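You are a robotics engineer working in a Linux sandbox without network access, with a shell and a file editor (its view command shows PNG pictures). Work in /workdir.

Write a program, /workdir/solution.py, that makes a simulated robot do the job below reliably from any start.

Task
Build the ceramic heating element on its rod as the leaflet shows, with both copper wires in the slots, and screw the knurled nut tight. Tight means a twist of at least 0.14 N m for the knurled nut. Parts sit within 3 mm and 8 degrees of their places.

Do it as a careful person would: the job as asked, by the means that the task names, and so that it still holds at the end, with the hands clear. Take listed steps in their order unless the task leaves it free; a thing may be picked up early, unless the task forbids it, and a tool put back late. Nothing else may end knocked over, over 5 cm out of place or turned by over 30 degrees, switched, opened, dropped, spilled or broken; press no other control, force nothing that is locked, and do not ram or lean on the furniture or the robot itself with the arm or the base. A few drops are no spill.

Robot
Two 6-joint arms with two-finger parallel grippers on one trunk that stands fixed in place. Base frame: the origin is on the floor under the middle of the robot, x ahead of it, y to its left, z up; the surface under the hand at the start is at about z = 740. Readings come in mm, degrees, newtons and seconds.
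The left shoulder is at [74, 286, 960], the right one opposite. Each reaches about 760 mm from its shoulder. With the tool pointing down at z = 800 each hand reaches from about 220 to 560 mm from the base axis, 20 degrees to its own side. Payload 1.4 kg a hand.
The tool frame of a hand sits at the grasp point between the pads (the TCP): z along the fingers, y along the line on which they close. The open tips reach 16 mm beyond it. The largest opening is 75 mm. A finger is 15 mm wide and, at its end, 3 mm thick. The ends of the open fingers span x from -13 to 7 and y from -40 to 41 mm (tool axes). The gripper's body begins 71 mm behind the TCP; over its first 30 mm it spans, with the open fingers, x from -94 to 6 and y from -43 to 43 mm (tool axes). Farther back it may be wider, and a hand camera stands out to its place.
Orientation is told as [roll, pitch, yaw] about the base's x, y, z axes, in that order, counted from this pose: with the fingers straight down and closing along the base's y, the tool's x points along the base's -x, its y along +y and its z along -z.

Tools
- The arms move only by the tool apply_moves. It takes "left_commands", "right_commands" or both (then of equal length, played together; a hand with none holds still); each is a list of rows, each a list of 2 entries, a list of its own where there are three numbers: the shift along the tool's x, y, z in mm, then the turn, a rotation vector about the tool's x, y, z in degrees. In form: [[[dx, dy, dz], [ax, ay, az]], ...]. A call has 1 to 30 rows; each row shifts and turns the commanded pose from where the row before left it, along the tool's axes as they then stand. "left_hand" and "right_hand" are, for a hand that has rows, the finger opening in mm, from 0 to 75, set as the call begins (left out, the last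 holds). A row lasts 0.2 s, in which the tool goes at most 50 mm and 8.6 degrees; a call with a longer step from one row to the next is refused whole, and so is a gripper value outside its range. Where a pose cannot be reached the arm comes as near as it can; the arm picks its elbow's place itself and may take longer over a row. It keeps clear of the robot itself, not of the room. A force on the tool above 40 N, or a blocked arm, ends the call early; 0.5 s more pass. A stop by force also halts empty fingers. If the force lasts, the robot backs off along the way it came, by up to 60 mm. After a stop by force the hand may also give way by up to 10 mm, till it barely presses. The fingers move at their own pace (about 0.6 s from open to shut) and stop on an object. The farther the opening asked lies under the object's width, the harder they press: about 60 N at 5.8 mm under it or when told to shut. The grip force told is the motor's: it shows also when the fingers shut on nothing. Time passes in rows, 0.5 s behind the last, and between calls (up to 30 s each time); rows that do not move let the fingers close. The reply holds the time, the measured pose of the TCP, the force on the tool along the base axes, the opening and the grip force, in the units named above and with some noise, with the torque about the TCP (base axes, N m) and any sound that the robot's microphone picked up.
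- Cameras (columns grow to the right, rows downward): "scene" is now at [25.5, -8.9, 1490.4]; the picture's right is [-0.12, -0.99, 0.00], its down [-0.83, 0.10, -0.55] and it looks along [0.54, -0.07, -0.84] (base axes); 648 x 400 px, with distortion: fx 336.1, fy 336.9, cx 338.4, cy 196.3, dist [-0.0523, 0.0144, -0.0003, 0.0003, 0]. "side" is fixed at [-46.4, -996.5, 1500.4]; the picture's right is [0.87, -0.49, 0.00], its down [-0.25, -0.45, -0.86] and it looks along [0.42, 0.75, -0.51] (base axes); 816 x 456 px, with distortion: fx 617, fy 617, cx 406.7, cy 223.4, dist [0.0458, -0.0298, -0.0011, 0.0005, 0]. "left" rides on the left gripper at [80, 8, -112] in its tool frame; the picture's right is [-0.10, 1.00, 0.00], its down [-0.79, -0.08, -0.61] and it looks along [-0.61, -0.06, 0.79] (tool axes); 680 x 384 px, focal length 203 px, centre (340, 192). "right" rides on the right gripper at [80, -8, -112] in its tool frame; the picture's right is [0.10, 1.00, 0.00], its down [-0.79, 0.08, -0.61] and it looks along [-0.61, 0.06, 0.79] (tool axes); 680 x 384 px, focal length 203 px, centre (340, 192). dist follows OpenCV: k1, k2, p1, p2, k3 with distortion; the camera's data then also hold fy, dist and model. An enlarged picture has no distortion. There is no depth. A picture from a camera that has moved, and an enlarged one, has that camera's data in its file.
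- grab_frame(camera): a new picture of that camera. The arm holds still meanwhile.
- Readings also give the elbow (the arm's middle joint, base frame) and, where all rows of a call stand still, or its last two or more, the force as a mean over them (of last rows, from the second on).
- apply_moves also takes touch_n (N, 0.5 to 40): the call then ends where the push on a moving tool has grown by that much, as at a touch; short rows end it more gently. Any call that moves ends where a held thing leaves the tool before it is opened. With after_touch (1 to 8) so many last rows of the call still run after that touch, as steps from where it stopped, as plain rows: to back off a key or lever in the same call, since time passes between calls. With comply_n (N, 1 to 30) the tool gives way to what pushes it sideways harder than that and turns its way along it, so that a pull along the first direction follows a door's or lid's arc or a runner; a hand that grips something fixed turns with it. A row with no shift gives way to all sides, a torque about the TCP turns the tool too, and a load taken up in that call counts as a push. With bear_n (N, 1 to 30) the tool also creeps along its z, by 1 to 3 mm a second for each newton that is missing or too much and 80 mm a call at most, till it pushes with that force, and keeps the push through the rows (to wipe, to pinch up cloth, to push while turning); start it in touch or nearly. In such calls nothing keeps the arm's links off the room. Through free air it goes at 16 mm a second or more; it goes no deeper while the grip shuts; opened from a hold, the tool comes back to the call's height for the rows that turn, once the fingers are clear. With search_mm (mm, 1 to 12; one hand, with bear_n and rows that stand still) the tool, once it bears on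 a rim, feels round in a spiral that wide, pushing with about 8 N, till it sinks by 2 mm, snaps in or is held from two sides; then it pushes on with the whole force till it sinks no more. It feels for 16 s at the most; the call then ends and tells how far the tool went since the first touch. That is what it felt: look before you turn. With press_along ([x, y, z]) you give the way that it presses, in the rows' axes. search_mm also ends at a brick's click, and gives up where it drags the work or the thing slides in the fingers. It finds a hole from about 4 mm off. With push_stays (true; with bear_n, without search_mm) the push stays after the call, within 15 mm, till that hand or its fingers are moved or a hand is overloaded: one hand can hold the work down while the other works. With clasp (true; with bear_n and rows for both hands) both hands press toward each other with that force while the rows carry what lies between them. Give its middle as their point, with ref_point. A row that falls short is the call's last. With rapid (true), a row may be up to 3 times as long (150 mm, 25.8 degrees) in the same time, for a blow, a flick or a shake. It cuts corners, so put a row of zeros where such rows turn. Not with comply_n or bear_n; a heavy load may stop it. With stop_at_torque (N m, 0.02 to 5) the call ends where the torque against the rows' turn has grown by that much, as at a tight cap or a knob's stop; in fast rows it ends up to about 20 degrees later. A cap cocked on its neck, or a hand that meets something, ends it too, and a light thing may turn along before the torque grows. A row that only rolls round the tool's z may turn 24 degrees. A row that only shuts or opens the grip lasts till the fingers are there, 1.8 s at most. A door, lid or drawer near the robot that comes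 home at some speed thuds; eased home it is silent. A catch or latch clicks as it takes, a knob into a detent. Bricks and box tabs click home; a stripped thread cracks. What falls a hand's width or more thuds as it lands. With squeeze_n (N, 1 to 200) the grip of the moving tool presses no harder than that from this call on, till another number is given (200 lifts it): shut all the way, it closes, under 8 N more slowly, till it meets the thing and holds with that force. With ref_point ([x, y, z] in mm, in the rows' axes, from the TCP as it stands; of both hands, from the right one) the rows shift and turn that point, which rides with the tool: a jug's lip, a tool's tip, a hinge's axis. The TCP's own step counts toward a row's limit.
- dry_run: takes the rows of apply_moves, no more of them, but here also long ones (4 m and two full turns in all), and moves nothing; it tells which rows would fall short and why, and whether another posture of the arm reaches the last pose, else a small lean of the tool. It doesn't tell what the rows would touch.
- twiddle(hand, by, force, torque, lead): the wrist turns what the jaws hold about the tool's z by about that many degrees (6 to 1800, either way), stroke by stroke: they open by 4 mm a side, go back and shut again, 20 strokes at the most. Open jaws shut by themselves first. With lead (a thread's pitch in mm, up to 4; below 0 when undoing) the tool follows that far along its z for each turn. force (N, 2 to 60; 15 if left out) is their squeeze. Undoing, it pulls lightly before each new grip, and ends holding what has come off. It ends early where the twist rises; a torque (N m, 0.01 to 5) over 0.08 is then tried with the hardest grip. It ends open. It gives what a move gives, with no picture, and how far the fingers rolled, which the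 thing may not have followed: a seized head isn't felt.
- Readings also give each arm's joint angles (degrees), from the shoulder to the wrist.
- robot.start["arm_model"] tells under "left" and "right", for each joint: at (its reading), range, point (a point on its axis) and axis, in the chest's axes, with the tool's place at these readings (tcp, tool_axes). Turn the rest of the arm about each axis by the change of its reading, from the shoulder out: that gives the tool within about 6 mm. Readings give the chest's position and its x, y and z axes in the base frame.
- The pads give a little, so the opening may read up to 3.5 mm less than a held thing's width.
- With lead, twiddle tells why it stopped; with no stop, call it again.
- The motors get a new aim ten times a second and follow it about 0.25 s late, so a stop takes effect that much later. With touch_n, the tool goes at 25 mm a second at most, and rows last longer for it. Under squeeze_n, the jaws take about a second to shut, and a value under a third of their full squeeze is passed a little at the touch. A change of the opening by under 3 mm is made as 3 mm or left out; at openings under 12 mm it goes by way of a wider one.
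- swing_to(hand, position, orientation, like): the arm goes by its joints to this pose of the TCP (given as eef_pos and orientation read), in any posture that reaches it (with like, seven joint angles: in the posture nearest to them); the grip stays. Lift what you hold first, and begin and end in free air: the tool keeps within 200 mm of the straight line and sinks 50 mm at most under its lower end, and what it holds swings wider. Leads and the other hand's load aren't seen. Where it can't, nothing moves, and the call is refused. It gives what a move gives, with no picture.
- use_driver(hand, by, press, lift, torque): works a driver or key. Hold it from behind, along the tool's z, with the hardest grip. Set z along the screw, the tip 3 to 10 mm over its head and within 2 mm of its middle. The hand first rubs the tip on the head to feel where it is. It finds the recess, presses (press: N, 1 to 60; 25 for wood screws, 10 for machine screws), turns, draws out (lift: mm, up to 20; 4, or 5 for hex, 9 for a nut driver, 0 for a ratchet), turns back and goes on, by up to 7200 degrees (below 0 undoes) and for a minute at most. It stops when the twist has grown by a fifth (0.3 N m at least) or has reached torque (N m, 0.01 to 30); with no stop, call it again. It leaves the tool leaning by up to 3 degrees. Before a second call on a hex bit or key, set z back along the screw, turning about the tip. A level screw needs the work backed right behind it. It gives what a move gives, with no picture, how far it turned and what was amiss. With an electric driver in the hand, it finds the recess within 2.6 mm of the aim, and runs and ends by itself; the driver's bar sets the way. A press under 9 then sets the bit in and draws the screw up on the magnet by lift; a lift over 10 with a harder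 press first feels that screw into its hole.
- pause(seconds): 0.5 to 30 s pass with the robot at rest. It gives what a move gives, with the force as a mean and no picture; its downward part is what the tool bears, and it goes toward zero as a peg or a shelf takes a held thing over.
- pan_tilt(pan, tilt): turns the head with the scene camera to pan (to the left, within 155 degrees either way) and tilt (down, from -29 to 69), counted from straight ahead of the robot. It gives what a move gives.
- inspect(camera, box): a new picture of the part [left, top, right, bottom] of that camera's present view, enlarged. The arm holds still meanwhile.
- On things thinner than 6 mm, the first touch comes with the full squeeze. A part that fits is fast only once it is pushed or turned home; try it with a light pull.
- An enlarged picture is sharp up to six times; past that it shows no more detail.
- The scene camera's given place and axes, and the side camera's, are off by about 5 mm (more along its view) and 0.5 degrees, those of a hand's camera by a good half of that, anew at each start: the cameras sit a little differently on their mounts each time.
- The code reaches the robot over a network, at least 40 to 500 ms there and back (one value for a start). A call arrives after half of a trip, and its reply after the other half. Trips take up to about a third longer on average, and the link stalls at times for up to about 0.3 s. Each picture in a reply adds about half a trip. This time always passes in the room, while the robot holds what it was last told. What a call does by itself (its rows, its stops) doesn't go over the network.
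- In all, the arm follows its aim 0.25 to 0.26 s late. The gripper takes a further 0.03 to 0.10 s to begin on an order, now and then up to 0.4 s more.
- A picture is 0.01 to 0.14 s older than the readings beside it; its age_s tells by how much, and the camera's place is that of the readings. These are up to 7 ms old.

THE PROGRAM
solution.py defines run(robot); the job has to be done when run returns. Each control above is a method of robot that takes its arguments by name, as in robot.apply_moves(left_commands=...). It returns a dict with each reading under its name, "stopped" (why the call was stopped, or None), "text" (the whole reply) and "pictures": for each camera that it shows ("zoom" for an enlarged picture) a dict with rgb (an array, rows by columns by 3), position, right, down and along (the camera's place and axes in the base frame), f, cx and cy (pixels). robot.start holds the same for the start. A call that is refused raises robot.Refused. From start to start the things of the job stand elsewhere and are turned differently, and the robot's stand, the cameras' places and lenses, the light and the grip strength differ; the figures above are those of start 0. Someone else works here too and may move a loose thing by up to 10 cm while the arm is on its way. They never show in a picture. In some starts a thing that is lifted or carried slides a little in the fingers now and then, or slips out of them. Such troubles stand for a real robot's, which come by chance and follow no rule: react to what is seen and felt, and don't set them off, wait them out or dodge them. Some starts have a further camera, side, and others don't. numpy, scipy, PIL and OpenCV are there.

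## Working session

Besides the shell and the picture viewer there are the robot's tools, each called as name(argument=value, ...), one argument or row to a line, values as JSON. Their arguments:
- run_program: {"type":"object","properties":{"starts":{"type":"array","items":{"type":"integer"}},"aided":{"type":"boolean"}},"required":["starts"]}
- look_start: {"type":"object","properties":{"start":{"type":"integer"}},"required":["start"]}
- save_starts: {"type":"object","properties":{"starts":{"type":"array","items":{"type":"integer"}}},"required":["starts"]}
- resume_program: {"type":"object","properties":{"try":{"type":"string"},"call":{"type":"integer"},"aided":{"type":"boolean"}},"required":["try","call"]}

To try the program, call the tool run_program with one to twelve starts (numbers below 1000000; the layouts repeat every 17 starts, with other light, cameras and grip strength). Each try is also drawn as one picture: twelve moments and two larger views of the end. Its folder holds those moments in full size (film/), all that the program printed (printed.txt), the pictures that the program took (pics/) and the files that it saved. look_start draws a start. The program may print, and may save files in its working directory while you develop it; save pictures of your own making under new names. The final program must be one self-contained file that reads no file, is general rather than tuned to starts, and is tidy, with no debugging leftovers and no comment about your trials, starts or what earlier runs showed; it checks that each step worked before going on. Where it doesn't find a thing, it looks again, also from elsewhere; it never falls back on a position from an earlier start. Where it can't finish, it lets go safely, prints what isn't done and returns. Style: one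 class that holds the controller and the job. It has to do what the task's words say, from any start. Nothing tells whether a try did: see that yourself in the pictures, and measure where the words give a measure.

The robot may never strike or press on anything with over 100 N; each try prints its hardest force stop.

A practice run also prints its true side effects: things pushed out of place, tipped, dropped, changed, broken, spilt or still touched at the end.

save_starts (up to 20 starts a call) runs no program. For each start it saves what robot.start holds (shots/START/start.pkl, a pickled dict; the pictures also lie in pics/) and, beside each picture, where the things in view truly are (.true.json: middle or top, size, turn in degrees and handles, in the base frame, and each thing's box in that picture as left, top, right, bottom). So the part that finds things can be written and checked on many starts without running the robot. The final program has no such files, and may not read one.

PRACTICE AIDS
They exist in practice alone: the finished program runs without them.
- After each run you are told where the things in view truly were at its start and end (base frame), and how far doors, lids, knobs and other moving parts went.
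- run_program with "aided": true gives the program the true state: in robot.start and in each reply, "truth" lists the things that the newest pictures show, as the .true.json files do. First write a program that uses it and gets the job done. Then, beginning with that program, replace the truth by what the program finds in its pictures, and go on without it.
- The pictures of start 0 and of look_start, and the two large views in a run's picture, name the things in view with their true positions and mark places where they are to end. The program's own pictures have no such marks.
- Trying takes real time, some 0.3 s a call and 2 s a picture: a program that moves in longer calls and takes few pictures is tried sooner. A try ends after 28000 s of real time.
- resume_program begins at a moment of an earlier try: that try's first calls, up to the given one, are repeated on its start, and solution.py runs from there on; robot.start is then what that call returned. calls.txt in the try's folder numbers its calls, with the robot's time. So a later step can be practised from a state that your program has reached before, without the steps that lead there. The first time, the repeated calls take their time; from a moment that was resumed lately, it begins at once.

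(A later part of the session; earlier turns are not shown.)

```bash
cd /workdir && cat dev/p3_vision.py
```

```text
# ---------------------------------------------------------------- shapes

SLOT_HALF_ANGLE = np.radians(15.0)
SLOT_FLOOR = 10.3
ROD_LENGTH = 136.0
ROD_RADIUS = 2.9
WIRE_OFFSET = 13.78
WIRE_RADIUS = 1.56
WIRE_DROP = 33.8
THREAD_LENGTH = 21.8
HEAD_HEIGHT = 162.0
POST_HEIGHT = 9.0
BOARD = np.array([270.0, 130.0, 12.0])
# The table, the board, the head's holder and its base: half length, half width, and height above the board.
SLABS = np.array([(np.inf, np.inf, -BOARD[2]), (*BOARD[:2], 0), (33, 33, 12), (24.5, 24.5, HEAD_HEIGHT - ROD_LENGTH)])
TABLE_HEIGHT = 740.0


def solid(profile, rims=None, slots=False, windows=False, at=(0, 0, 0)):
    """A turned body. `profile` holds (radius, z) from top to bottom; `rims` are its sharp edges.

    A body without any only hides what lies behind it.
    """
    return Record(profile=np.array(profile, float), slots=slots, windows=windows,
                  rims=range(len(profile)) if rims is None else rims, at=np.array(at, float))


def kind_of(name, height, radius, colour, body, flips=True, waist=0.0):
    """A kind of part. One that `flips` may go on the rod with either face up; it is held at its `waist`."""
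    return Record(name=name, height=height, radius=radius, tint=np.array(colour), model=[body], slots=body.slots,
                  flips=flips, waist=waist)


SPACER = kind_of("cold spacer", 22, 18.0, (0.0, 0.02),
                 solid([(3.6, 11), (18, 11), (18, -11), (3.6, -11)], slots=True), waist=4.0)
BOBBIN = kind_of("wound bobbin", 28, 18.0, (0.08, 0.23),
                 solid([(3.6, 14), (18, 14), (18, -14), (3.6, -14)], slots=True, windows=True))
DISC = kind_of("end disc", 12, 18.0, (0.48, 0.3),
               solid([(3.5, 5.95), (13.95, 5.95), (17.8, 1.9), (17.8, -5.95), (3.5, -5.95)]), False, -2.0)
WASHER = kind_of("thick washer", 4, 11.0, (0.0, 0.0),
                 solid([(4.3, 2), (10.7, 2), (11, 1.7), (11, -1.7), (10.7, -2), (4.3, -2)], range(4)))
NUT = kind_of("knurled nut", 14, 13.0, (0.19, 0.74),
              solid([(3.3, 6.95), (11.75, 6.95), (12.6, 6.05), (12.6, -2.75), (11.75, -3.2), (7, -3.2), (7, -6.85),
                     (3.3, -6.85)], (0, 1, 2, 3, 5, 6, 7)), False, 1.7)
COVERED_DISC = DISC.model + [solid([(0, 10.3), (12, 10.3), (12, 5.9), (0, 5.9)], ())]
ORDER = [SPACER, BOBBIN, BOBBIN, BOBBIN, DISC, WASHER, NUT]
KINDS = [SPACER, BOBBIN, DISC, WASHER, NUT]
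FLIP = frame(axes=turn([180, 0, 0]))


def overturn(kind):
    """The move that turns a part upside down about its waist."""
    return frame(2 * kind.waist * UP) @ FLIP


def extent(kind, pose):
    """How far a part in this pose reaches sideways, and up or down, from its middle."""
    cosine = min(1.0, abs(pose[2, 2]))
    sine, half = np.sqrt(1 - cosine ** 2), kind.height / 2
    return np.hypot(kind.radius, half * sine), half * cosine + kind.radius * sine


def levelled(kind, pose):
    """The pose with the part's upper face counted as its top, and made level if it nearly is."""
    if kind.flips and pose[2, 2] < 0:
        pose = pose @ FLIP
    if abs(pose[2, 2]) < np.cos(np.radians(13)):
        return pose
    return frame(pose[:3, 3], swing(pose[:3, 2], UP * np.sign(pose[2, 2])) @ pose[:3, :3])


def head_model(bare):
    """The top `bare` mm of the rod and its wires. The origin is the rod's tip, the wires lie on x."""
    levels = [0, -1.65, -min(THREAD_LENGTH, bare - 0.1), -bare]
    rod = solid([(0, 0), *zip([2.0] + [ROD_RADIUS] * 3, levels), (0, -bare)],
                (1, 3) if bare > THREAD_LENGTH + 2 else (1,))
    if bare < WIRE_DROP + 10:
        return [rod]
    wire = [(0, -WIRE_DROP), (0.7, -WIRE_DROP), (WIRE_RADIUS, -WIRE_DROP - 1.7), (WIRE_RADIUS, -bare), (0, -bare)]
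    return [rod] + [solid(wire, (1,), at=(side * WIRE_OFFSET, 0, 0)) for side in (1, -1)]


def bare_rod(stacked):
    """How much of the rod stands free above the first so many parts."""
    return ROD_LENGTH - sum(kind.height for kind in ORDER[:stacked])


def stack_model(stacked):
    """The free end of the rod, and below it the topmost wide part."""
    count = min(stacked, ORDER.index(WASHER))
    top = ORDER[count - 1]
    bodies = COVERED_DISC if count < stacked else top.model if count else []
    middle = -UP * (bare_rod(count) + top.height / 2)
    return head_model(bare_rod(stacked)) + [solid(body.profile, body.rims, body.slots, at=middle) for body in bodies]


def inside(body, points):
    local = points - body.at
    radius, z = np.hypot(local[..., 0], local[..., 1]), local[..., 2]
    wall = body.profile[1:-1][::-1]
    outer = np.interp(z, wall[:, 1] + np.arange(len(wall)) * 1e-6, wall[:, 0])
    hit = (z > wall[0, 1] + 0.05) & (z < wall[-1, 1] - 0.05)
    hit &= (radius < outer - 0.05) & (radius > body.profile[:, 0].min() + 0.05)
    if body.slots:
        beside = np.abs(local[..., 1]) > np.abs(local[..., 0]) * np.tan(SLOT_HALF_ANGLE) + 0.05
        hit &= (radius < SLOT_FLOOR - 0.05) | beside
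    return hit


def polar(radius, phi, z):
    return np.array([radius * np.cos(phi), radius * np.sin(phi), z])


def segment(start, end, count):
    """Points and tangents along a straight edge."""
    share = (np.arange(count)[:, None] + 0.5) / count
    return np.hstack([start + (end - start) * share, np.tile(unit(end - start), (count, 1))])


def arc(radius, z, first, last, count):
    """Points and tangents along a level arc."""
    phi = first + (last - first) * (np.arange(count) + 0.5) / count
    return np.c_[radius * np.cos(phi), radius * np.sin(phi), np.full(count, z), -np.sin(phi), np.cos(phi), 0 * phi]


def fixed_edges(body):
    """The sharp edges of a body."""
    found, half = [], SLOT_HALF_ANGLE
    for radius, z in body.profile[list(body.rims)]:
        if not (body.slots and radius > SLOT_FLOOR):
            found.append(arc(radius, z, 0, 2 * np.pi, max(24, int(6.3 * radius))))
            continue
        for middle in (0, np.pi):
            found.append(arc(radius, z, middle + half, middle + np.pi - half, 45))
            found.append(arc(SLOT_FLOOR, z, middle - half, middle + half, 5))
            found += [segment(polar(SLOT_FLOOR, phi, z), polar(radius, phi, z), 7)
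                      for phi in (middle - half, middle + half)]
    radius, top, bottom = body.profile[:, 0].max(), body.profile[0, 1], body.profile[-1, 1]
    if body.slots:
        found += [segment(polar(radius, phi, top), polar(radius, phi, bottom), int(top - bottom))
                  for phi in (-half, half, np.pi - half, np.pi + half)]
    if body.windows:
        for middle in np.radians([45, 90, 135, 225, 270, 315]):
            found += [segment(polar(radius, phi, 11.8), polar(radius, phi, -11.8), 10)
                      for phi in (middle - 0.12, middle + 0.12)]
            found += [arc(radius, z, middle - 0.08, middle + 0.08, 2) for z in (11.8, -11.8)]
    return np.vstack(found)


def fingertips(gap):
    """The outline of the open fingers' ends as their own camera sees it, in the tool's frame."""
    body = solid([(0, 0)] * 4)
    corners = np.array([(-4, 0, 15.4), (5, -0.15, 14.6), (5, 2.7, 16), (5, 6, -2)]) + [0, gap / 2, 0]
    body.sharp = np.vstack([segment(start * [1, side, 1], end * [1, side, 1], 12)
                            for side in (1, -1) for start, end in zip(corners, corners[1:])])
    return [body]


def edges(body, eye):
    """Sharp edges and silhouettes of a body as seen from `eye`: rows of point and tangent."""
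    if not hasattr(body, "sharp"):
        body.sharp = fixed_edges(body)
    found, eye = [body.sharp], eye - body.at
    for (r1, z1), (r2, z2) in zip(body.profile[1:-2], body.profile[2:-1]):
        if z1 - z2 < 1.2:
            continue
        cosine = (r1 + (r2 - r1) * (eye[2] - z1) / (z2 - z1)) / length(eye[:2])
        for side in (1, -1) if abs(cosine) < 0.98 else ():
            phi = np.arctan2(eye[1], eye[0]) + side * np.arccos(cosine)
            if not (body.slots and abs(np.sin(phi)) < np.sin(SLOT_HALF_ANGLE)):
                found.append(segment(polar(r1, phi, z1), polar(r2, phi, z2), int(np.clip(z1 - z2, 8, 70))))
    return np.vstack(found) + np.r_[body.at, 0, 0, 0]


# ---------------------------------------------------------------- fitting shapes to pictures

RAY_STEPS = np.array([0.3, 0.7, 1.3, 2, 3, 4.5, 6, 8, 10, 13, 16, 20, 24, 28, 33, 39, 46])
FAINT_EDGE = 0.04
SEEN = 0.42
SURE = 0.66


def view_of(picture):
    left, _, right = np.linalg.svd(np.array([picture["right"], picture["down"], picture["along"]], float))
    rgb = picture["rgb"].astype(np.float32)
    return Record(eye=np.array(picture["position"], float), axes=left @ right, f=picture["f"],
                  centre=np.array([picture["cx"], picture["cy"]]) - 0.5, size=np.array(rgb.shape[1::-1]),
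                  rgb=cv2.GaussianBlur(rgb, (0, 0), 0.8), fields={}, screens=[])


def project(view, points):
    local = (points - view.eye) @ view.axes.T
    return view.centre + view.f * local[..., :2] / local[..., 2:]


def ray(view, pixels):
    plane = (np.asarray(pixels, float) - view.centre) / view.f
    return unit(plane @ view.axes[:2] + view.axes[2])


def outline(view, model, pose):
    """The model's edge points that the view shows: their places, pixels and picture normals."""
    eye = place(inverse(pose), view.eye)
    found = np.vstack([edges(body, eye) for body in model if len(body.rims)])
    sight = found[:, None, :3] + unit(eye - found[:, :3])[:, None] * RAY_STEPS[:, None]
    hidden = np.any([inside(body, sight).any(1) for body in model], 0)
    for test, where in view.screens:
        hidden |= test(place(inverse(where) @ pose, sight)).any(1)
    points = place(pose, found[:, :3])
    pixels = project(view, points)
    along = unit(project(view, points + 0.05 * found[:, 3:] @ pose[:3, :3].T) - pixels)
    shown = ~hidden & np.all((pixels > 3) & (pixels < view.size - 4), 1)
    return points[shown], pixels[shown], along[shown, ::-1] * [-1, 1]


def nearest_edges(view, pixels, normals, reach):
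    """Distance along each normal to the likeliest edge within `reach` pixels, and its weight."""
    steps = np.arange(-reach - 1, reach + 1.01, 0.5)
    colours = 0
    for aside in (-2, 0, 2):
        spots = pixels[:, None] + steps[:, None] * normals[:, None] + aside * normals[:, None, ::-1] * [1, -1]
        colours = colours + cv2.remap(view.rgb, spots.astype(np.float32), None, cv2.INTER_LINEAR,
                                      borderMode=cv2.BORDER_REPLICATE) / 3
    slope = length(colours[:, 2:] - colours[:, :-2]) / (colours.mean((1, 2))[:, None] + 10)
    steps, middle = steps[2:-2], slope[:, 1:-1]
    merit = (middle >= slope[:, :-2]) & (middle > slope[:, 2:])
    merit = merit * np.sqrt(middle) * np.exp(-(steps / reach) ** 2)
    best, row = merit.argmax(1), np.arange(len(pixels))
    before, peak, after = slope[row, best], slope[row, best + 1], slope[row, best + 2]
    distance = steps[best] + 0.25 * (before - after) / np.minimum(before - 2 * peak + after, -1e-9)
    found = merit.max(1) > 0
    return np.where(found, distance, 0), found * peak ** 2 / (peak ** 2 + FAINT_EDGE ** 2)


def refine(view, model, pose, doubt, reaches=(8, 5, 3, 2, 2, 2)):
    """Fit the pose to the edges in the view.

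    `doubt` tells how far it may be off: in mm, in degrees and, where that differs, in mm of depth.
    """
    spring, expected = np.diag(10 / np.repeat(doubt[:2], 3) ** 2), pose
    sight = unit(pose[:3, 3] - view.eye)
    spring[:3, :3] += np.outer(sight, sight) * (10 / doubt[2 % len(doubt)] ** 2 - spring[0, 0])
    for reach in reaches:
        points, pixels, normals = outline(view, model, pose)
        if len(points) < 20:
            return Record(pose=pose, score=0.0)
        local = (points - view.eye) @ view.axes.T
        depth = local[:, 2:]
        pull = np.hstack([normals, -(normals * local[:, :2]).sum(1, keepdims=True) / depth])
        pull = pull * view.f / depth @ view.axes
        slopes = np.hstack([pull, np.radians(np.cross(points - pose[:3, 3], pull))])
        distance, weight = nearest_edges(view, pixels, normals, reach)
        step, back = np.zeros(6), spring @ difference(expected, pose)
        for slack in reach * np.array([0.8, 0.8, 0.5, 0.5, 0.5, 0.5]):
            trust = weight / (1 + ((distance - slopes @ step) / slack) ** 2) ** 2
            step = np.linalg.solve(slopes.T * trust @ slopes + spring, slopes.T @ (trust * distance) + back)
        pose = nudged(pose, step[:3], step[3:])
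    return Record(pose=pose, score=float(np.mean(weight * np.exp(-(distance - slopes @ step) ** 2))))


def edge_field(view, shrink):
    """Strength and doubled direction of the picture's edges, at a reduced size."""
    if shrink not in view.fields:
        level = np.log(view.rgb + 10)
        gx, gy = cv2.Sobel(level, -1, 1, 0) / 8, cv2.Sobel(level, -1, 0, 1) / 8
        xx, yy, xy = (gx * gx).sum(2), (gy * gy).sum(2), (gx * gy).sum(2)
        field = np.dstack([xx - yy, 2 * xy]) / (xx + yy + FAINT_EDGE ** 2)[..., None]
        view.fields[shrink] = cv2.GaussianBlur(field, (0, 0), 0.8 * shrink)[::shrink, ::shrink]
    return view.fields[shrink]


def doubled(normals):
    """Directions at twice the angle, so that opposite ones become the same."""
    return np.c_[normals[:, 0] ** 2 - normals[:, 1] ** 2, 2 * normals[:, 0] * normals[:, 1]]


def sweep(view, model, pose, reach, shrink=2):
    """Slide the model's outline up to `reach` mm across the picture, to where it lies on edges."""
    _, pixels, normals = outline(view, model, pose)
    if len(pixels) < 20:
        return Record(pose=pose, score=0.0)
    margin = int(reach * view.f / length(pose[:3, 3] - view.eye) / shrink) + 1
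    cells = np.round(pixels / shrink).astype(int)
    low, high = cells.min(0), cells.max(0) + 1
    field = np.pad(edge_field(view, shrink), ((margin, margin), (margin, margin), (0, 0)))
    pattern = np.zeros((*(high - low)[::-1], field.shape[2]), np.float32)
    layers = np.c_[doubled(normals), np.ones(len(cells))][:, :field.shape[2]]
    np.add.at(pattern, tuple((cells - low).T[::-1]), layers / len(cells))
    window = field[low[1]:high[1] + 2 * margin, low[0]:high[0] + 2 * margin]
    _, score, _, at = cv2.minMaxLoc(cv2.matchTemplate(window, pattern, cv2.TM_CCORR))
    aim = ray(view, project(view, pose[:3, 3]) + (np.array(at) - margin) * shrink)
    about_eye = frame(view.eye, swing(pose[:3, 3] - view.eye, aim)) @ frame(-view.eye)
    return Record(pose=about_eye @ pose, score=score)


def score_of(fit):
    return fit.score


def locate(view, model, guesses, reach, doubt, tries=3, merit=score_of):
    """Best fit of the model within `reach` mm of any of the guessed poses."""
    swept = []
    for guess in guesses:
        sight = guess[:3, 3] - view.eye
        count = min(5, int(min(reach, 2 * doubt[2 % len(doubt)]) / length(sight) / 0.04 + 0.5))
        swept += [sweep(view, model, nudged(guess, sight * 0.04 * k), reach) for k in range(-count, count + 1)]
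    swept.sort(key=lambda fit: -fit.score)
    return max((refine(view, model, fit.pose, doubt) for fit in swept[:tries]), key=merit)


def agreement(view, kind, fit):
    """How well the picture's edges run along all of a part's outline, from 0 to 1.

    Each direction counts alike, and inner edges as much as outer ones: a straight line or a plain ring will not do.
    """
    points, pixels, normals = outline(view, kind.model, fit.pose)
    field = edge_field(view, 1)[tuple(np.round(pixels).astype(int).T[::-1])][:, :2]
    inner = length(place(inverse(fit.pose), points)[:, :2]) < 0.85 * kind.radius
    groups = np.maximum(0, np.vstack([doubled(normals).T, -doubled(normals).T])) ** 2
    groups = np.vstack([groups * inner, groups * ~inner])
    sizes = groups.sum(1) + 0.1
    matches = groups @ (field * doubled(normals)).sum(1) / sizes
    return np.average(np.sqrt(np.maximum(0, matches)), weights=0.08 + sizes / (sizes + 3)) ** 2


def evidence(view, kind, fit):
    """How much of the picture's edges a fit explains. One that turns the slots out of sight has less to show."""
    cell = 1.5 * view.f / length(fit.pose[:3, 3] - view.eye)
    cells = np.unique(np.round(outline(view, kind.model, fit.pose)[1] / cell), axis=0)
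    return (fit.score + agreement(view, kind, fit) - 0.4) * len(cells)


def outdo(view, kind, fit, doubt):
    """The best of a fit and its look-alikes: the part with its slots elsewhere, or upside down."""
    if kind.slots:
        spun = [refine(view, kind.model, fit.pose @ spin(by), doubt, (4, 3, 2, 2)) for by in range(15, 180, 15)]
        return max(fit, *spun, key=partial(evidence, view, kind))
    if kind.flips:
        return fit
    overturned = locate(view, kind.model, [fit.pose @ overturn(kind)], 5, doubt)
    return max(fit, overturned, key=lambda rival: rival.score + 3 * agreement(view, kind, rival))


def keep_turn(kind, pose, earlier):
    """Of the turns about its axis in which a part looks the same, the nearest to the one it had."""
    if kind.slots:
        return pose if pose[:3, 0] @ earlier[:3, 0] > 0 else pose @ spin(180)
    return frame(pose[:3, 3], swing(earlier[:3, 2], pose[:3, 2]) @ earlier[:3, :3])


# ---------------------------------------------------------------- searching the table

WOOD = np.array([0.19, 0.3])
GLARE = 235
MAP_CELL = 2.0
MAP = np.mgrid[220:820:MAP_CELL, -560:560:MAP_CELL, 0:1][..., 0].transpose(1, 2, 0)


def tint(rgb):
    """A colour without its brightness: the log ratios of red to green and of green to blue."""
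    level = np.log(rgb + 6.0)
    return level[..., :2] - level[..., 1:]


def shows(view, point, margin):
    """Whether the view shows the point with `margin` mm to spare all round."""
    depth, pixel = (point - view.eye) @ view.axes[2], project(view, point)
    return depth > 0 and min(*pixel, *(view.size - pixel)) > margin * view.f / depth


def colours_at(view, points):
    pixels = project(view, points).astype(np.float32)
    return cv2.remap(view.rgb, pixels, None, cv2.INTER_LINEAR, borderMode=cv2.BORDER_REPLICATE)


def off_tint(kind, rgb):
    """How far colours are from a part's, from 0 to 1. What is overexposed may be paler than the part."""
    palest = kind.tint * np.where(rgb.max(-1, keepdims=True) > GLARE, 0.6, 1)
    return np.interp(length(tint(rgb) - np.clip(tint(rgb), palest, kind.tint)), [0.12, 0.3], [0, 1])


def cut_out(view, kind):
    """The view with a third layer in its edge fields, which keeps a swept outline on the part's colour."""
    astray = cv2.erode(cv2.blur(off_tint(kind, view.rgb).astype(np.float32), (3, 3)), np.ones((7, 7)))
    fields = {shrink: np.dstack([edge_field(view, shrink), -astray[::shrink, ::shrink]]) for shrink in (1, 2)}
    return Record(**{**vars(view), "fields": fields})


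def stain(view, kind, pose):
    """The share of a part in this pose that the view shows in another colour than the part's."""
    rings = np.array([arc(radius - 1.8, z - 1.2 * np.sign(z), 0, 2 * np.pi, 100)[:, :3]
                      for radius, z in kind.model[0].profile if radius > 10])
    return off_tint(kind, cv2.blur(colours_at(view, place(pose, rings)), (5, 1))).mean()


def has_tint(view, kind, spot, reach):
    """Whether a patch of the part's colour lies within `reach` mm of `spot`."""
    steps = np.linspace(-reach, reach, 25)
    patch = spot + steps[:, None, None] * view.axes[0] + steps[:, None] * view.axes[1]
    return np.sum(off_tint(kind, colours_at(view, patch)) < 0.06) > 20


def find_board(view):
    """Best fit of the board's top, with x along its length and y away from the robot.

    In light and in shade, the wood is redder than the table all along its edge.
    """
    places = MAP + UP * (TABLE_HEIGHT + BOARD[2])
    redness = tint(colours_at(view, places))[..., 0]
    cells = MAP_CELL * np.mgrid[-160:161, -160:161].transpose(1, 2, 0)

    def fit_at(yaw):
        axes = turn([0, 0, yaw])
        depth = (BOARD[:2] - np.abs(cells @ axes[:2, :2])).min(-1)
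        band = depth * np.exp(-(depth / 9) ** 2)
        band /= np.where(band > 0, band[band > 0].sum(), -band[band < 0].sum())
        _, contrast, _, at = cv2.minMaxLoc(cv2.filter2D(redness, -1, band))
        return Record(pose=frame(places[at[::-1]], axes), score=contrast)

    rough = max(map(fit_at, range(-180, 0, 3)), key=score_of)
    return max(map(fit_at, heading(rough.pose[:3, 0]) + np.linspace(-2, 2, 9)), key=score_of)


def balanced(view, head):
    """The view without the colour cast that it shows on the board."""
    wood = place(head, [(x, y, -HEAD_HEIGHT) for x in range(-260, 261, 10) for y in range(-120, 121, 10)])
    wood = [spot for spot in wood if shows(view, spot, 0)]
    if len(wood) > 30:
        red, yellow = np.median(tint(colours_at(view, np.array([wood]))), (0, 1)) - WOOD
        view.rgb *= np.exp([-red, 0, yellow])
    return view


def peaks(view, places, strength, least):
    """The places in view where `strength` has a peak, the strongest first."""
    found = (strength > least) & (strength == cv2.dilate(strength, np.ones((17, 17))))
    return [spot for spot in places[found][np.argsort(-strength[found])] if shows(view, spot, 0)]


def changed_spots(view, earlier):
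    """Places that an earlier view showed otherwise."""
    places = MAP + UP * (TABLE_HEIGHT + 20)
    change = np.log(colours_at(view, places) + 15) - np.log(colours_at(earlier, places) + 15)
    change = length(cv2.GaussianBlur(change, (0, 0), 1) - cv2.GaussianBlur(change, (0, 0), 15))
    return peaks(view, places, cv2.GaussianBlur(change, (0, 0), 3), 0.07)


def round_spots(view):
    """Places where edges close round something of a part's size."""
    places = MAP + UP * (TABLE_HEIGHT + 25)
    gx, gy = np.gradient(np.log(colours_at(view, places) + 10), axis=(0, 1))
    field = ((gx + 1j * gy) ** 2).sum(2) / ((gx * gx + gy * gy).sum(2) + FAINT_EDGE ** 2)
    x, y = MAP_CELL * np.mgrid[-16:17, -16:17]
    phi, roundness = np.arctan2(y, x), 0
    for radius in (11, 13, 16, 19, 22):
        sectors = []
        for middle in np.radians(np.arange(0, 360, 60)):
            weight = np.exp(-((np.hypot(x, y) - radius) / 2.5) ** 2) * np.maximum(0, np.cos(phi - middle)) ** 2
            sectors.append(cv2.filter2D(field.real, -1, weight * np.cos(2 * phi) / weight.sum())
                           + cv2.filter2D(field.imag, -1, weight * np.sin(2 * phi) / weight.sum()))
        roundness = np.maximum(roundness, np.sort(sectors, 0)[:4].mean(0))
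    return peaks(view, places, roundness, 0.12)


def stances(kind, tilts):
    """Turns that put a part's axis at these angles from where it was."""
    return [frame(axes=turn([0, 0, bearing]) @ turn([0, tilt, 0]) @ turn([0, 0, spin - bearing]))
            for tilt in tilts for bearing in range(0, 360 if tilt % 180 else 1, 30)
            for spin in range(0, 180 if kind.slots else 1, 36 if tilt else 20)]


def likeness(view, kind, fit):
    """How well edges and colour bear out a fit: about 0.7 for the part itself, under 0.5 for other things."""
    knurl = 0.12 * (kind is NUT)  # it frays the nut's outline
    edge_on = kind is WASHER and abs(unit(fit.pose[:3, 3] - view.eye) @ fit.pose[:3, 2]) < 0.2  # like any two lines
    return (fit.score + 3 * agreement(view, kind, fit)) / 4 + knurl - 0.2 * edge_on - 0.5 * stain(view, kind, fit.pose)


def best_stance(view, kind, pose, tilts, reach):
    """Best fit of a part within `reach` mm of the pose, and tilted from it by one of `tilts`."""
    guesses, merit = [pose @ stance for stance in stances(kind, tilts)], partial(likeness, view, kind)
    fit = locate(view, kind.model, guesses, reach, (10, 15, 3), 8 if kind.slots else 30, merit)
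    fit = outdo(view, kind, fit, (10, 8, 3))
    return Record(kind=kind, pose=fit.pose, score=merit(fit))


def recognise(view, kind, spot, reach):
    """Best fit of a part within `reach` mm of `spot`, however it may lie."""
    view = cut_out(view, kind)
    standing = best_stance(view, kind, frame(spot), (0,), reach)
    if standing.score > SURE:
        return standing
    tilts = (25, 45, 67, 90) if kind.flips else (25, 45, 67, 90, 115, 145, 180)
    lying = best_stance(view, kind, frame(spot), tilts, reach)
    if lying.score > 0.2:
        lying = max(lying, best_stance(view, kind, lying.pose, (0, 18), 6), key=score_of)
    return standing if standing.score > lying.score - 0.04 else lying
```

```bash
cd /workdir && cat dev/p4_control.py dev/p7_nut.py dev/p9_run.py
```

```text
# ---------------------------------------------------------------- the robot and the job

HANDS = ("left", "right")
SIDE = {"left": 1, "right": -1}
TREMBLE = np.array([0.9, 2.0, -1.8, 1.8, 1.3, 1.0])
SHOULDER_PLAY = 1.1
SAG_LIMIT = np.array([8.0, 8.0, 14.0, 2.5, 2.5, 2.5])

# Balls that fill one finger and the gripper's body: x, y (of a finger: beyond its pad), z, radius.
FINGER = np.array([(6, 1.5, 15, 1.4), (-4, 1.5, 15, 1.4), (4, 3, 3, 3), (-14, 3, 3, 3), (2, 6, -12, 5),
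                   (-26, 6, -12, 5), (-1, 10, -30, 9), (-40, 10, -30, 9), (-5, 14, -55, 13), (-80, 14, -55, 13)])
BODY = np.array([(x, y, -86, 17) for x in (-80, -44, -8) for y in (-29, 0, 29)]
                + [(-44, 0, -125, 34), (-44, 0, -175, 36), (-44, 0, -225, 45),
                   (10, 0, -122, 6), (35, 0, -122, 6), (60, 0, -122, 6), (85, 0, -119, 20)])
FREE_DEPTH = 57.5  # how far behind the TCP a thing between the fingers is well clear of the palm
GRIP_POINTS = [(3, 0, 10), (4, 0, 12), (4, 0, 14.5)]
NUT_HOLD = frame(NUT.waist * UP, tool_axes(0, 46)) @ frame(-np.array(GRIP_POINTS[0]))
NUT_STROKE = 96.0
TIGHT_TWIST = 0.28  # N m: twice what the task asks for, as the reading includes some friction
REGRASP_COST = 7.0
ATTEMPTS = 9


def other(hand):
    return HANDS[hand == "left"]


def above(tool, height):
    """The tool drawn upward in the plane of its fingers."""
    return nudged(tool, height * unit(UP - tool[2, 1] * tool[:3, 1]))


def headroom(grips):
    """How far the rod's tip may pass beyond the middle of a part that has this pose in the tool."""
    return np.minimum((grips[..., 2, 3] + FREE_DEPTH) / np.maximum(np.abs(grips[..., 2, 2]), 0.1), 114)


def rows_for(poses):
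    """The steps from each pose to the next, as the robot takes them."""
    steps = [inverse(start) @ end for start, end in zip(poses, poses[1:])]
    return [[step[:3, 3].tolist(), turn_of(step).tolist()] for step in steps]


class Job:
    """Drives the robot and builds the heating element."""

    def __init__(self, robot):
        self.robot = robot
        self.setbacks = (RuntimeError, ValueError, IndexError, cv2.error, robot.Refused)
        self.readings = start = robot.start
        chest = frame(start["chest position"], np.array(start["chest axes"]).T)
        self.arms = {hand: arm_of(start["arm_model"][hand], chest) for hand in HANDS}
        self.aim = {hand: self.tool(hand) for hand in HANDS}
        self.sag = {hand: np.zeros(6) for hand in HANDS}
        self.lenses = {name: view_of(start["pictures"][name]) for name in ("scene", *HANDS)}
        self.mounts = {hand: inverse(self.tool(hand)) @ frame(self.lenses[hand].eye, self.lenses[hand].axes.T)
                       for hand in HANDS}
        self.head = None
        self.first_overview = None
        self.loose = []
        self.posts = []
        self.not_found = []
        self.failed_grasps = []
        self.load = None
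        self.stacked = 0
        self.tight = False

    # ------------------------------------------------------------ readings and motion

    def call(self, control, **arguments):
        reply = getattr(self.robot, control)(**arguments)
        if "left_eef_pos" in reply:
            self.readings = reply
        return reply

    def tool(self, hand):
        """The tool's pose as it is read, brought into line with the scene camera."""
        axes = Rotation.from_euler("xyz", self.readings[hand + "_orientation"], degrees=True).as_matrix()
        return frame(self.readings[hand + "_eef_pos"] + self.arms[hand].offset, axes @ tool_axes(0, 0))

    def shift_arm(self, hand, shift):
        """Correct all that is known of an arm's place. Nothing moves."""
        arm = self.arms[hand]
        arm.offset, arm.points = arm.offset + shift, arm.points + shift
        arm.tool, self.aim[hand] = nudged(arm.tool, shift), nudged(self.aim[hand], shift)

    def gap(self, hand):
        return self.readings[hand + "_finger_gap"]

    def outward(self, hand, point):
        """Heading from the hand's shoulder to a point."""
        return heading(point - self.arms[hand].points[0])

    def follow(self, hand, poses, opening=None, **options):
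        """Lead the commanded pose through `poses`, one a row. Gives the reason if the arm was stopped."""
        if opening is not None:
            options[hand + "_hand"] = float(opening)
        for first in range(0, len(poses), 30):
            leg = [self.aim[hand], *poses[first:first + 30]]
            reply = self.call("apply_moves", **{hand + "_commands": rows_for(leg)}, **options)
            stopped = reply["stopped"] or "out of reach" in reply["text"] and f"the {hand} hand fell short"
            self.aim[hand] = self.tool(hand) if stopped else leg[-1]
            if stopped:
                return stopped
        return None

    def lead(self, hand, poses, **options):
        """Like `follow`, where a stop is a setback."""
        stopped = self.follow(hand, poses, **options)
        if stopped:
            raise RuntimeError(stopped)

    def move(self, hand, *poses, pace=35.0, **options):
        """Go along straight lines through `poses`, at `pace` mm a row."""
        self.lead(hand, route([self.aim[hand], *poses], pace), **options)

    def can_reach(self, hand, *poses):
        rows = rows_for([self.aim[hand], *poses])
        return "short" not in self.call("dry_run", **{hand + "_commands": rows})["text"]

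    def ease(self, hand, pose, rows=14):
        """Go a short way while the joints tremble less and less, which undoes their friction."""
        arm = self.arms[hand]
        (start, end), room = solve(arm, [self.aim[hand], pose])
        if room.min() < 1 - SPARE_REACH:
            raise RuntimeError(f"the {hand} arm is at the end of its reach")
        count = np.arange(rows + 1)[:, None]
        middle = end + (start - end) * np.maximum(0, 1 - (count + 1) / 3)
        self.lead(hand, chain(arm, middle + TREMBLE * (1 - count / rows) * (-1) ** count)[0])

    def approach(self, hand, pose, gain=0.7):
        """One eased step that brings the read pose to `pose`, allowing for the arm's sag."""
        sag = self.sag[hand]
        target = nudged(pose, -sag[:3], -sag[3:])
        way = difference(target, self.aim[hand])
        if length(way[:3]) > 20 or length(way[3:]) > 5:
            self.move(hand, target, pace=12)
        self.ease(hand, target)
        error = difference(self.tool(hand), pose)
        sag[:] = np.clip(sag + gain * error, -SAG_LIMIT, SAG_LIMIT)
        return error

    def settle(self, hand, pose, level, height):
        """Bring the read pose to within about `level` mm sideways and `height` mm in height of `pose`."""
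        for attempt in range(7):
            error = self.approach(hand, pose, 0.6)
            slack = 1 + 0.15 * attempt
            if length(error[:2]) < level * slack and abs(error[2]) < height * slack:
                return True
        return False

    def dip(self, hand, depth, play=SHOULDER_PLAY):
        """Lower the tool by the shoulder alone: the other joints' friction then keeps it from swerving."""
        arm = self.arms[hand]
        joints = np.tile(solve(arm, self.aim[hand])[0], (6, 1))
        radius = length((self.aim[hand][:3, 3] - chain(arm, joints[0])[2][0, 1])[:2])
        joints[:, 1] += np.linspace(0.7 * play, play + np.degrees(depth / radius), len(joints))
        self.lead(hand, chain(arm, joints)[0])

    def fingers(self, hand, opening, **options):
        self.lead(hand, [self.aim[hand]], opening=opening, **options)

    def look(self, camera, middle, span):
        """An enlarged picture that shows `span` mm from top to bottom round the point `middle`."""
        lens = self.lenses[camera]
        if camera in HANDS:
            pose = self.tool(camera) @ self.mounts[camera]
            lens.eye, lens.axes = pose[:3, 3], pose[:3, :3].T
        depth = (middle - lens.eye) @ lens.axes[2]
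        stretch = length(middle - lens.eye) / depth
        half = lens.size / 2 * np.clip(span * stretch * lens.f / depth / lens.size[1], 1 / 6, 1)
        centre = np.clip(project(lens, middle), half, lens.size - half)
        reply = self.call("inspect", camera=camera, box=np.r_[centre - half, centre + half].tolist())
        view = view_of(reply["pictures"]["zoom"])
        if camera in HANDS:
            view.eye += self.arms[camera].offset - self.tool(camera)[:3, :3] @ self.arms[camera].squint
            view.tool = frame(view.eye, view.axes.T) @ inverse(self.mounts[camera])
        return view

    # ------------------------------------------------------------ keeping clear of things

    def columns(self, ignore):
        """What stands on the table, as upright cylinders: the middle of each one's top, and its radius."""
        tip = self.head[:3, 3]
        found = [(tip, 4), (tip - UP * min(WIRE_DROP, bare_rod(self.stacked)), 18)]
        found += [(post, 12) for post in self.posts]
        for part in self.loose:
            if part is not ignore:
                wide, high = extent(part.kind, part.pose)
                found.append((part.pose[:3, 3] + high * UP, wide))
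        return found

    def distances(self, points, ignore=None):
        """Rough distance of each point from the table and from what stands on it."""
        local = place(inverse(self.head), points)
        height = local[..., 2] + HEAD_HEIGHT
        found = [np.maximum((np.abs(local[..., :2]) - slab[:2]).max(-1), height - slab[2]) for slab in SLABS]
        for top, radius in self.columns(ignore):
            found.append(np.maximum(length(points[..., :2] - top[:2]) - radius, points[..., 2] - top[2]))
        return np.min(found, 0)

    def elbow_room(self, points, aside=80):
        """How far each point stays within the space over the board; beyond it stand the leaflet and other things."""
        x, y, z = np.moveaxis(place(inverse(self.head), points) + [0, 0, HEAD_HEIGHT], -1, 0)
        return np.minimum(BOARD[0] + np.minimum(aside + 0.7 * z, 280) - np.abs(x), BOARD[1] + 50 + 0.5 * z - y)

    def clearance(self, poses, opening, ignore=None):
        """For each tool pose the room round the fingers' ends, round the rest of the gripper, and to the sides."""
        poses = np.reshape(poses, (-1, 4, 4))
        fingers = [(FINGER + [0, opening / 2, 0, 0]) * [1, side, 1, 1] for side in (1, -1)]
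        balls = np.vstack([*fingers, BODY])
        points = balls[:, :3] @ poses[:, :3, :3].transpose(0, 2, 1) + poses[:, None, :3, 3]
        room, around = self.distances(points, ignore) - balls[:, 3], self.elbow_room(points, 50) - balls[:, 3]
        return room[:, balls[:, 2] > 0].min(1), room[:, balls[:, 2] <= 0].min(1), around.min(1)

    def rest_pose(self, hand):
        """A pose beside the robot that leaves the table in the scene camera's sight."""
        return frame(self.arms[hand].points[0] + [170, 70 * SIDE[hand], 80], tool_axes(15 * SIDE[hand], 15))

    def easy_pose(self, hand, yaw, height):
        """A pose in the middle of the arm's reach."""
        return frame(self.arms[hand].points[0] * [1, 1, 0] + polar(340, np.radians(yaw), height), tool_axes(yaw, 35))

    def raised(self, hand, pose, height):
        """The pose lifted to `height`, and drawn toward an easy one as far as the arm's reach demands."""
        lifted = nudged(pose, max(0.0, height - pose[2, 3]) * UP)
        options = [lifted, *route([lifted, self.easy_pose(hand, self.outward(hand, pose[:3, 3]), lifted[2, 3])], 10)]
        return options[np.argmax(solve(self.arms[hand], options)[1] > 5)]

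    def travel(self, hand, goal, opening=None):
        """Go from one free pose to another, over what lies between them."""
        start, arm, tip = self.aim[hand], self.arms[hand], self.head[2, 3]
        ways = [[self.raised(hand, start, height), self.raised(hand, goal, height)] for height in (tip - 70, tip + 65)]
        ways.append([ways[1][0], self.easy_pose(hand, self.outward(hand, self.head[:3, 3]) / 2, tip + 70), ways[1][1]])
        for way in ways:
            poses = route(way, 15)
            if solve(arm, poses)[1].min() > 0 and np.min(self.clearance(poses, 75)[:2]) > 35:
                break
        self.move(hand, *way, goal, opening=opening)

    def park(self, hand):
        if length(difference(self.aim[hand], self.rest_pose(hand))[:3]) > 1:
            if self.head is None:
                self.move(hand, self.rest_pose(hand))
            else:
                self.travel(hand, self.rest_pose(hand), 75)

    # ------------------------------------------------------------ screwing the nut down

    def sight_nut(self, hand):
        """How far the open hand is from its place round the nut, and the gap that is left under the nut."""
        fit = self.find(hand, NUT, self.tool(hand) @ inverse(NUT_HOLD), 12, 70, (5, 3))
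        seated = (NUT.height + DISC.height) / 2 + WASHER.height
        disc = locate(fit.view, COVERED_DISC, [fit.pose @ frame(-UP * (seated + 3))], 6, (5, 2))
        error = difference(fit.view.tool @ inverse(NUT_HOLD), fit.pose) * [1, 1, 1, 1, 1, 0]
        return Record(pose=fit.pose, error=error, gap=place(inverse(disc.pose), fit.pose[:3, 3])[2] - seated)

    def arc_to(self, hand, end):
        """Tool poses that swing the hand round the nut to `end`, a commanded pose of the nut."""
        return [pose @ NUT_HOLD for pose in route([self.aim[hand] @ inverse(NUT_HOLD), end], 30)]

    def twist(self, hand):
        return self.readings[hand + "_moment"][2]

    def feel_twist(self, hand, end, friction):
        """Turn the nut in small steps until it resists enough. Gives the twist that was reached."""
        self.fingers(hand, 0, squeeze_n=50)
        start, share, most = self.aim[hand] @ inverse(NUT_HOLD), 0.0, 0.0
        way = difference(end, start)
        while share < 0.99 and most <= TIGHT_TWIST:
            share += (2 if most > TIGHT_TWIST / 2 else 4) / NUT_STROKE
            self.lead(hand, [nudged(start, way[:3] * share, way[3:] * share) @ NUT_HOLD] * 2)
            most = max(most, self.twist(hand) - friction)
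        return most

    def tighten(self):
        """Screw the nut down stroke by stroke, letting go in between, until it is seated and tight."""
        tip = self.head[:3, 3]
        hand = min(HANDS, key=lambda side: length(tip - self.arms[side].points[0]))
        nut = frame(tip - 3 * UP) @ spin(self.outward(hand, tip) + NUT_STROKE / 2)
        self.park(other(hand))
        self.travel(hand, nudged(nut @ NUT_HOLD, 45 * UP), 46)
        nut = self.find(hand, NUT, nut, 24, 85, (20, 5)).pose
        self.move(hand, nudged(nut @ NUT_HOLD, 35 * UP), nudged(nut @ NUT_HOLD, 12 * UP), pace=10)
        self.settle(hand, nut @ NUT_HOLD, 2, 2)
        start = self.aim[hand] @ inverse(NUT_HOLD)
        end = start @ spin(-NUT_STROKE)
        self.lead(hand, self.arc_to(hand, end))
        frictions, gaps, stopped, twist = [self.twist(hand)], [], None, 0.0
        for _ in range(60):
            seen = self.sight_nut(hand)
            gaps.append(seen.gap)
            if twist > TIGHT_TWIST and -1.5 < seen.gap < 2.2:
                print(f"The nut is seated and withstands a twist of {twist:.2f} N m.")
                self.tight = True
                self.withdraw(hand)
                return
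            stalled = len(gaps) > 6 and gaps[-7] - gaps[-1] < 0.5
            if len(gaps) > 14 and gaps[-15] - gaps[-1] < 0.5:
                break
            if not stopped and twist < TIGHT_TWIST:
                end = nudged(end, -0.7 * seen.error[:3], -0.5 * seen.error[3:])
            start = self.return_to(hand, start)
            if stopped or stalled or seen.gap < 1.2:
                stopped, twist = None, self.feel_twist(hand, end, np.median(frictions))
            else:
                self.fingers(hand, 0, squeeze_n=20)
                stopped, twist = self.follow(hand, self.arc_to(hand, end), stop_at_torque=0.2), 0.0
                frictions.append(self.twist(hand))
            self.fingers(hand, 46)
        raise RuntimeError("the nut does not get tight")

    def return_to(self, hand, start):
        """Swing the open hand back round the nut and centre it there. Gives a better `start` for the next time."""
        self.lead(hand, self.arc_to(hand, start))
        seen = self.sight_nut(hand)
        if length(seen.error[:2]) > 3.5 or abs(seen.error[2]) > 2.5:
            self.settle(hand, seen.pose @ NUT_HOLD, 2, 1.8)
        return nudged(start, -0.7 * seen.error[:3], -0.5 * seen.error[3:])

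    # ------------------------------------------------------------ the job

    def let_go(self):
        """Get the hands up out of the work, and put down what they hold."""
        tip = self.head[:3, 3]
        self.call("pause", seconds=1)
        if not self.holds_load():
            self.load = None
        for hand in HANDS:
            if self.load is None or self.load.hand != hand:
                self.follow(hand, [self.aim[hand]], np.clip(self.gap(hand), 50, 75))
            here = self.tool(hand)[:3, 3]
            height = tip[2] + 35 if length(here[:2] - tip[:2]) < 50 else TABLE_HEIGHT + 80
            if here[2] < height:
                self.follow(hand, route([self.aim[hand], nudged(self.aim[hand], UP * (height - here[2]))], 10))
        if self.load is not None:
            self.set_down()

    def step(self):
        """Try the next step of the leaflet, and see whether it worked."""
        stage = self.stacked
        if self.load is not None:
            self.let_go()
        try:
            if stage < len(ORDER):
                self.mount(ORDER[stage])
            else:
                self.tighten()
        except self.setbacks as setback:
            print("Setback:", setback)
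            self.let_go()
        self.stacked = min(stage, len(ORDER) - 1)
        if self.is_on_rod(ORDER[self.stacked]):
            self.stacked += 1
        else:
            self.loose, self.tight = [], False

    def work(self):
        self.find_head()
        self.survey(ORDER[0])
        for hand in HANDS:
            self.align(hand)
        attempts = [0] * (len(ORDER) + 1)
        while not self.tight and attempts[self.stacked] < ATTEMPTS:
            attempts[self.stacked] += 1
            try:
                self.step()
            except self.setbacks as setback:
                print("Setback:", setback)

    def stand_clear(self):
        """Leave nothing in the fingers, and take the hands out of the work."""
        if self.holds_load():
            hand, kind = self.load.hand, self.load.kind
            self.lower(hand, self.tool(hand)[2, 3] - TABLE_HEIGHT, 10)
            self.release(hand, 2 * kind.radius + 14)
        self.face_table()

    def report(self):
        if self.tight:
            print("The element is built and its nut is tight.")
        else:
            undone = [f"put on the {kind.name}" for kind in ORDER[self.stacked:]] + ["tighten the nut"]
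            print("Not done: " + ", ".join(undone) + ".")


def run(robot):
    job = Job(robot)
    for phase in (job.work, job.stand_clear):
        try:
            phase()
        except job.setbacks as problem:
            print("Stopped:", problem)
    job.report()
```

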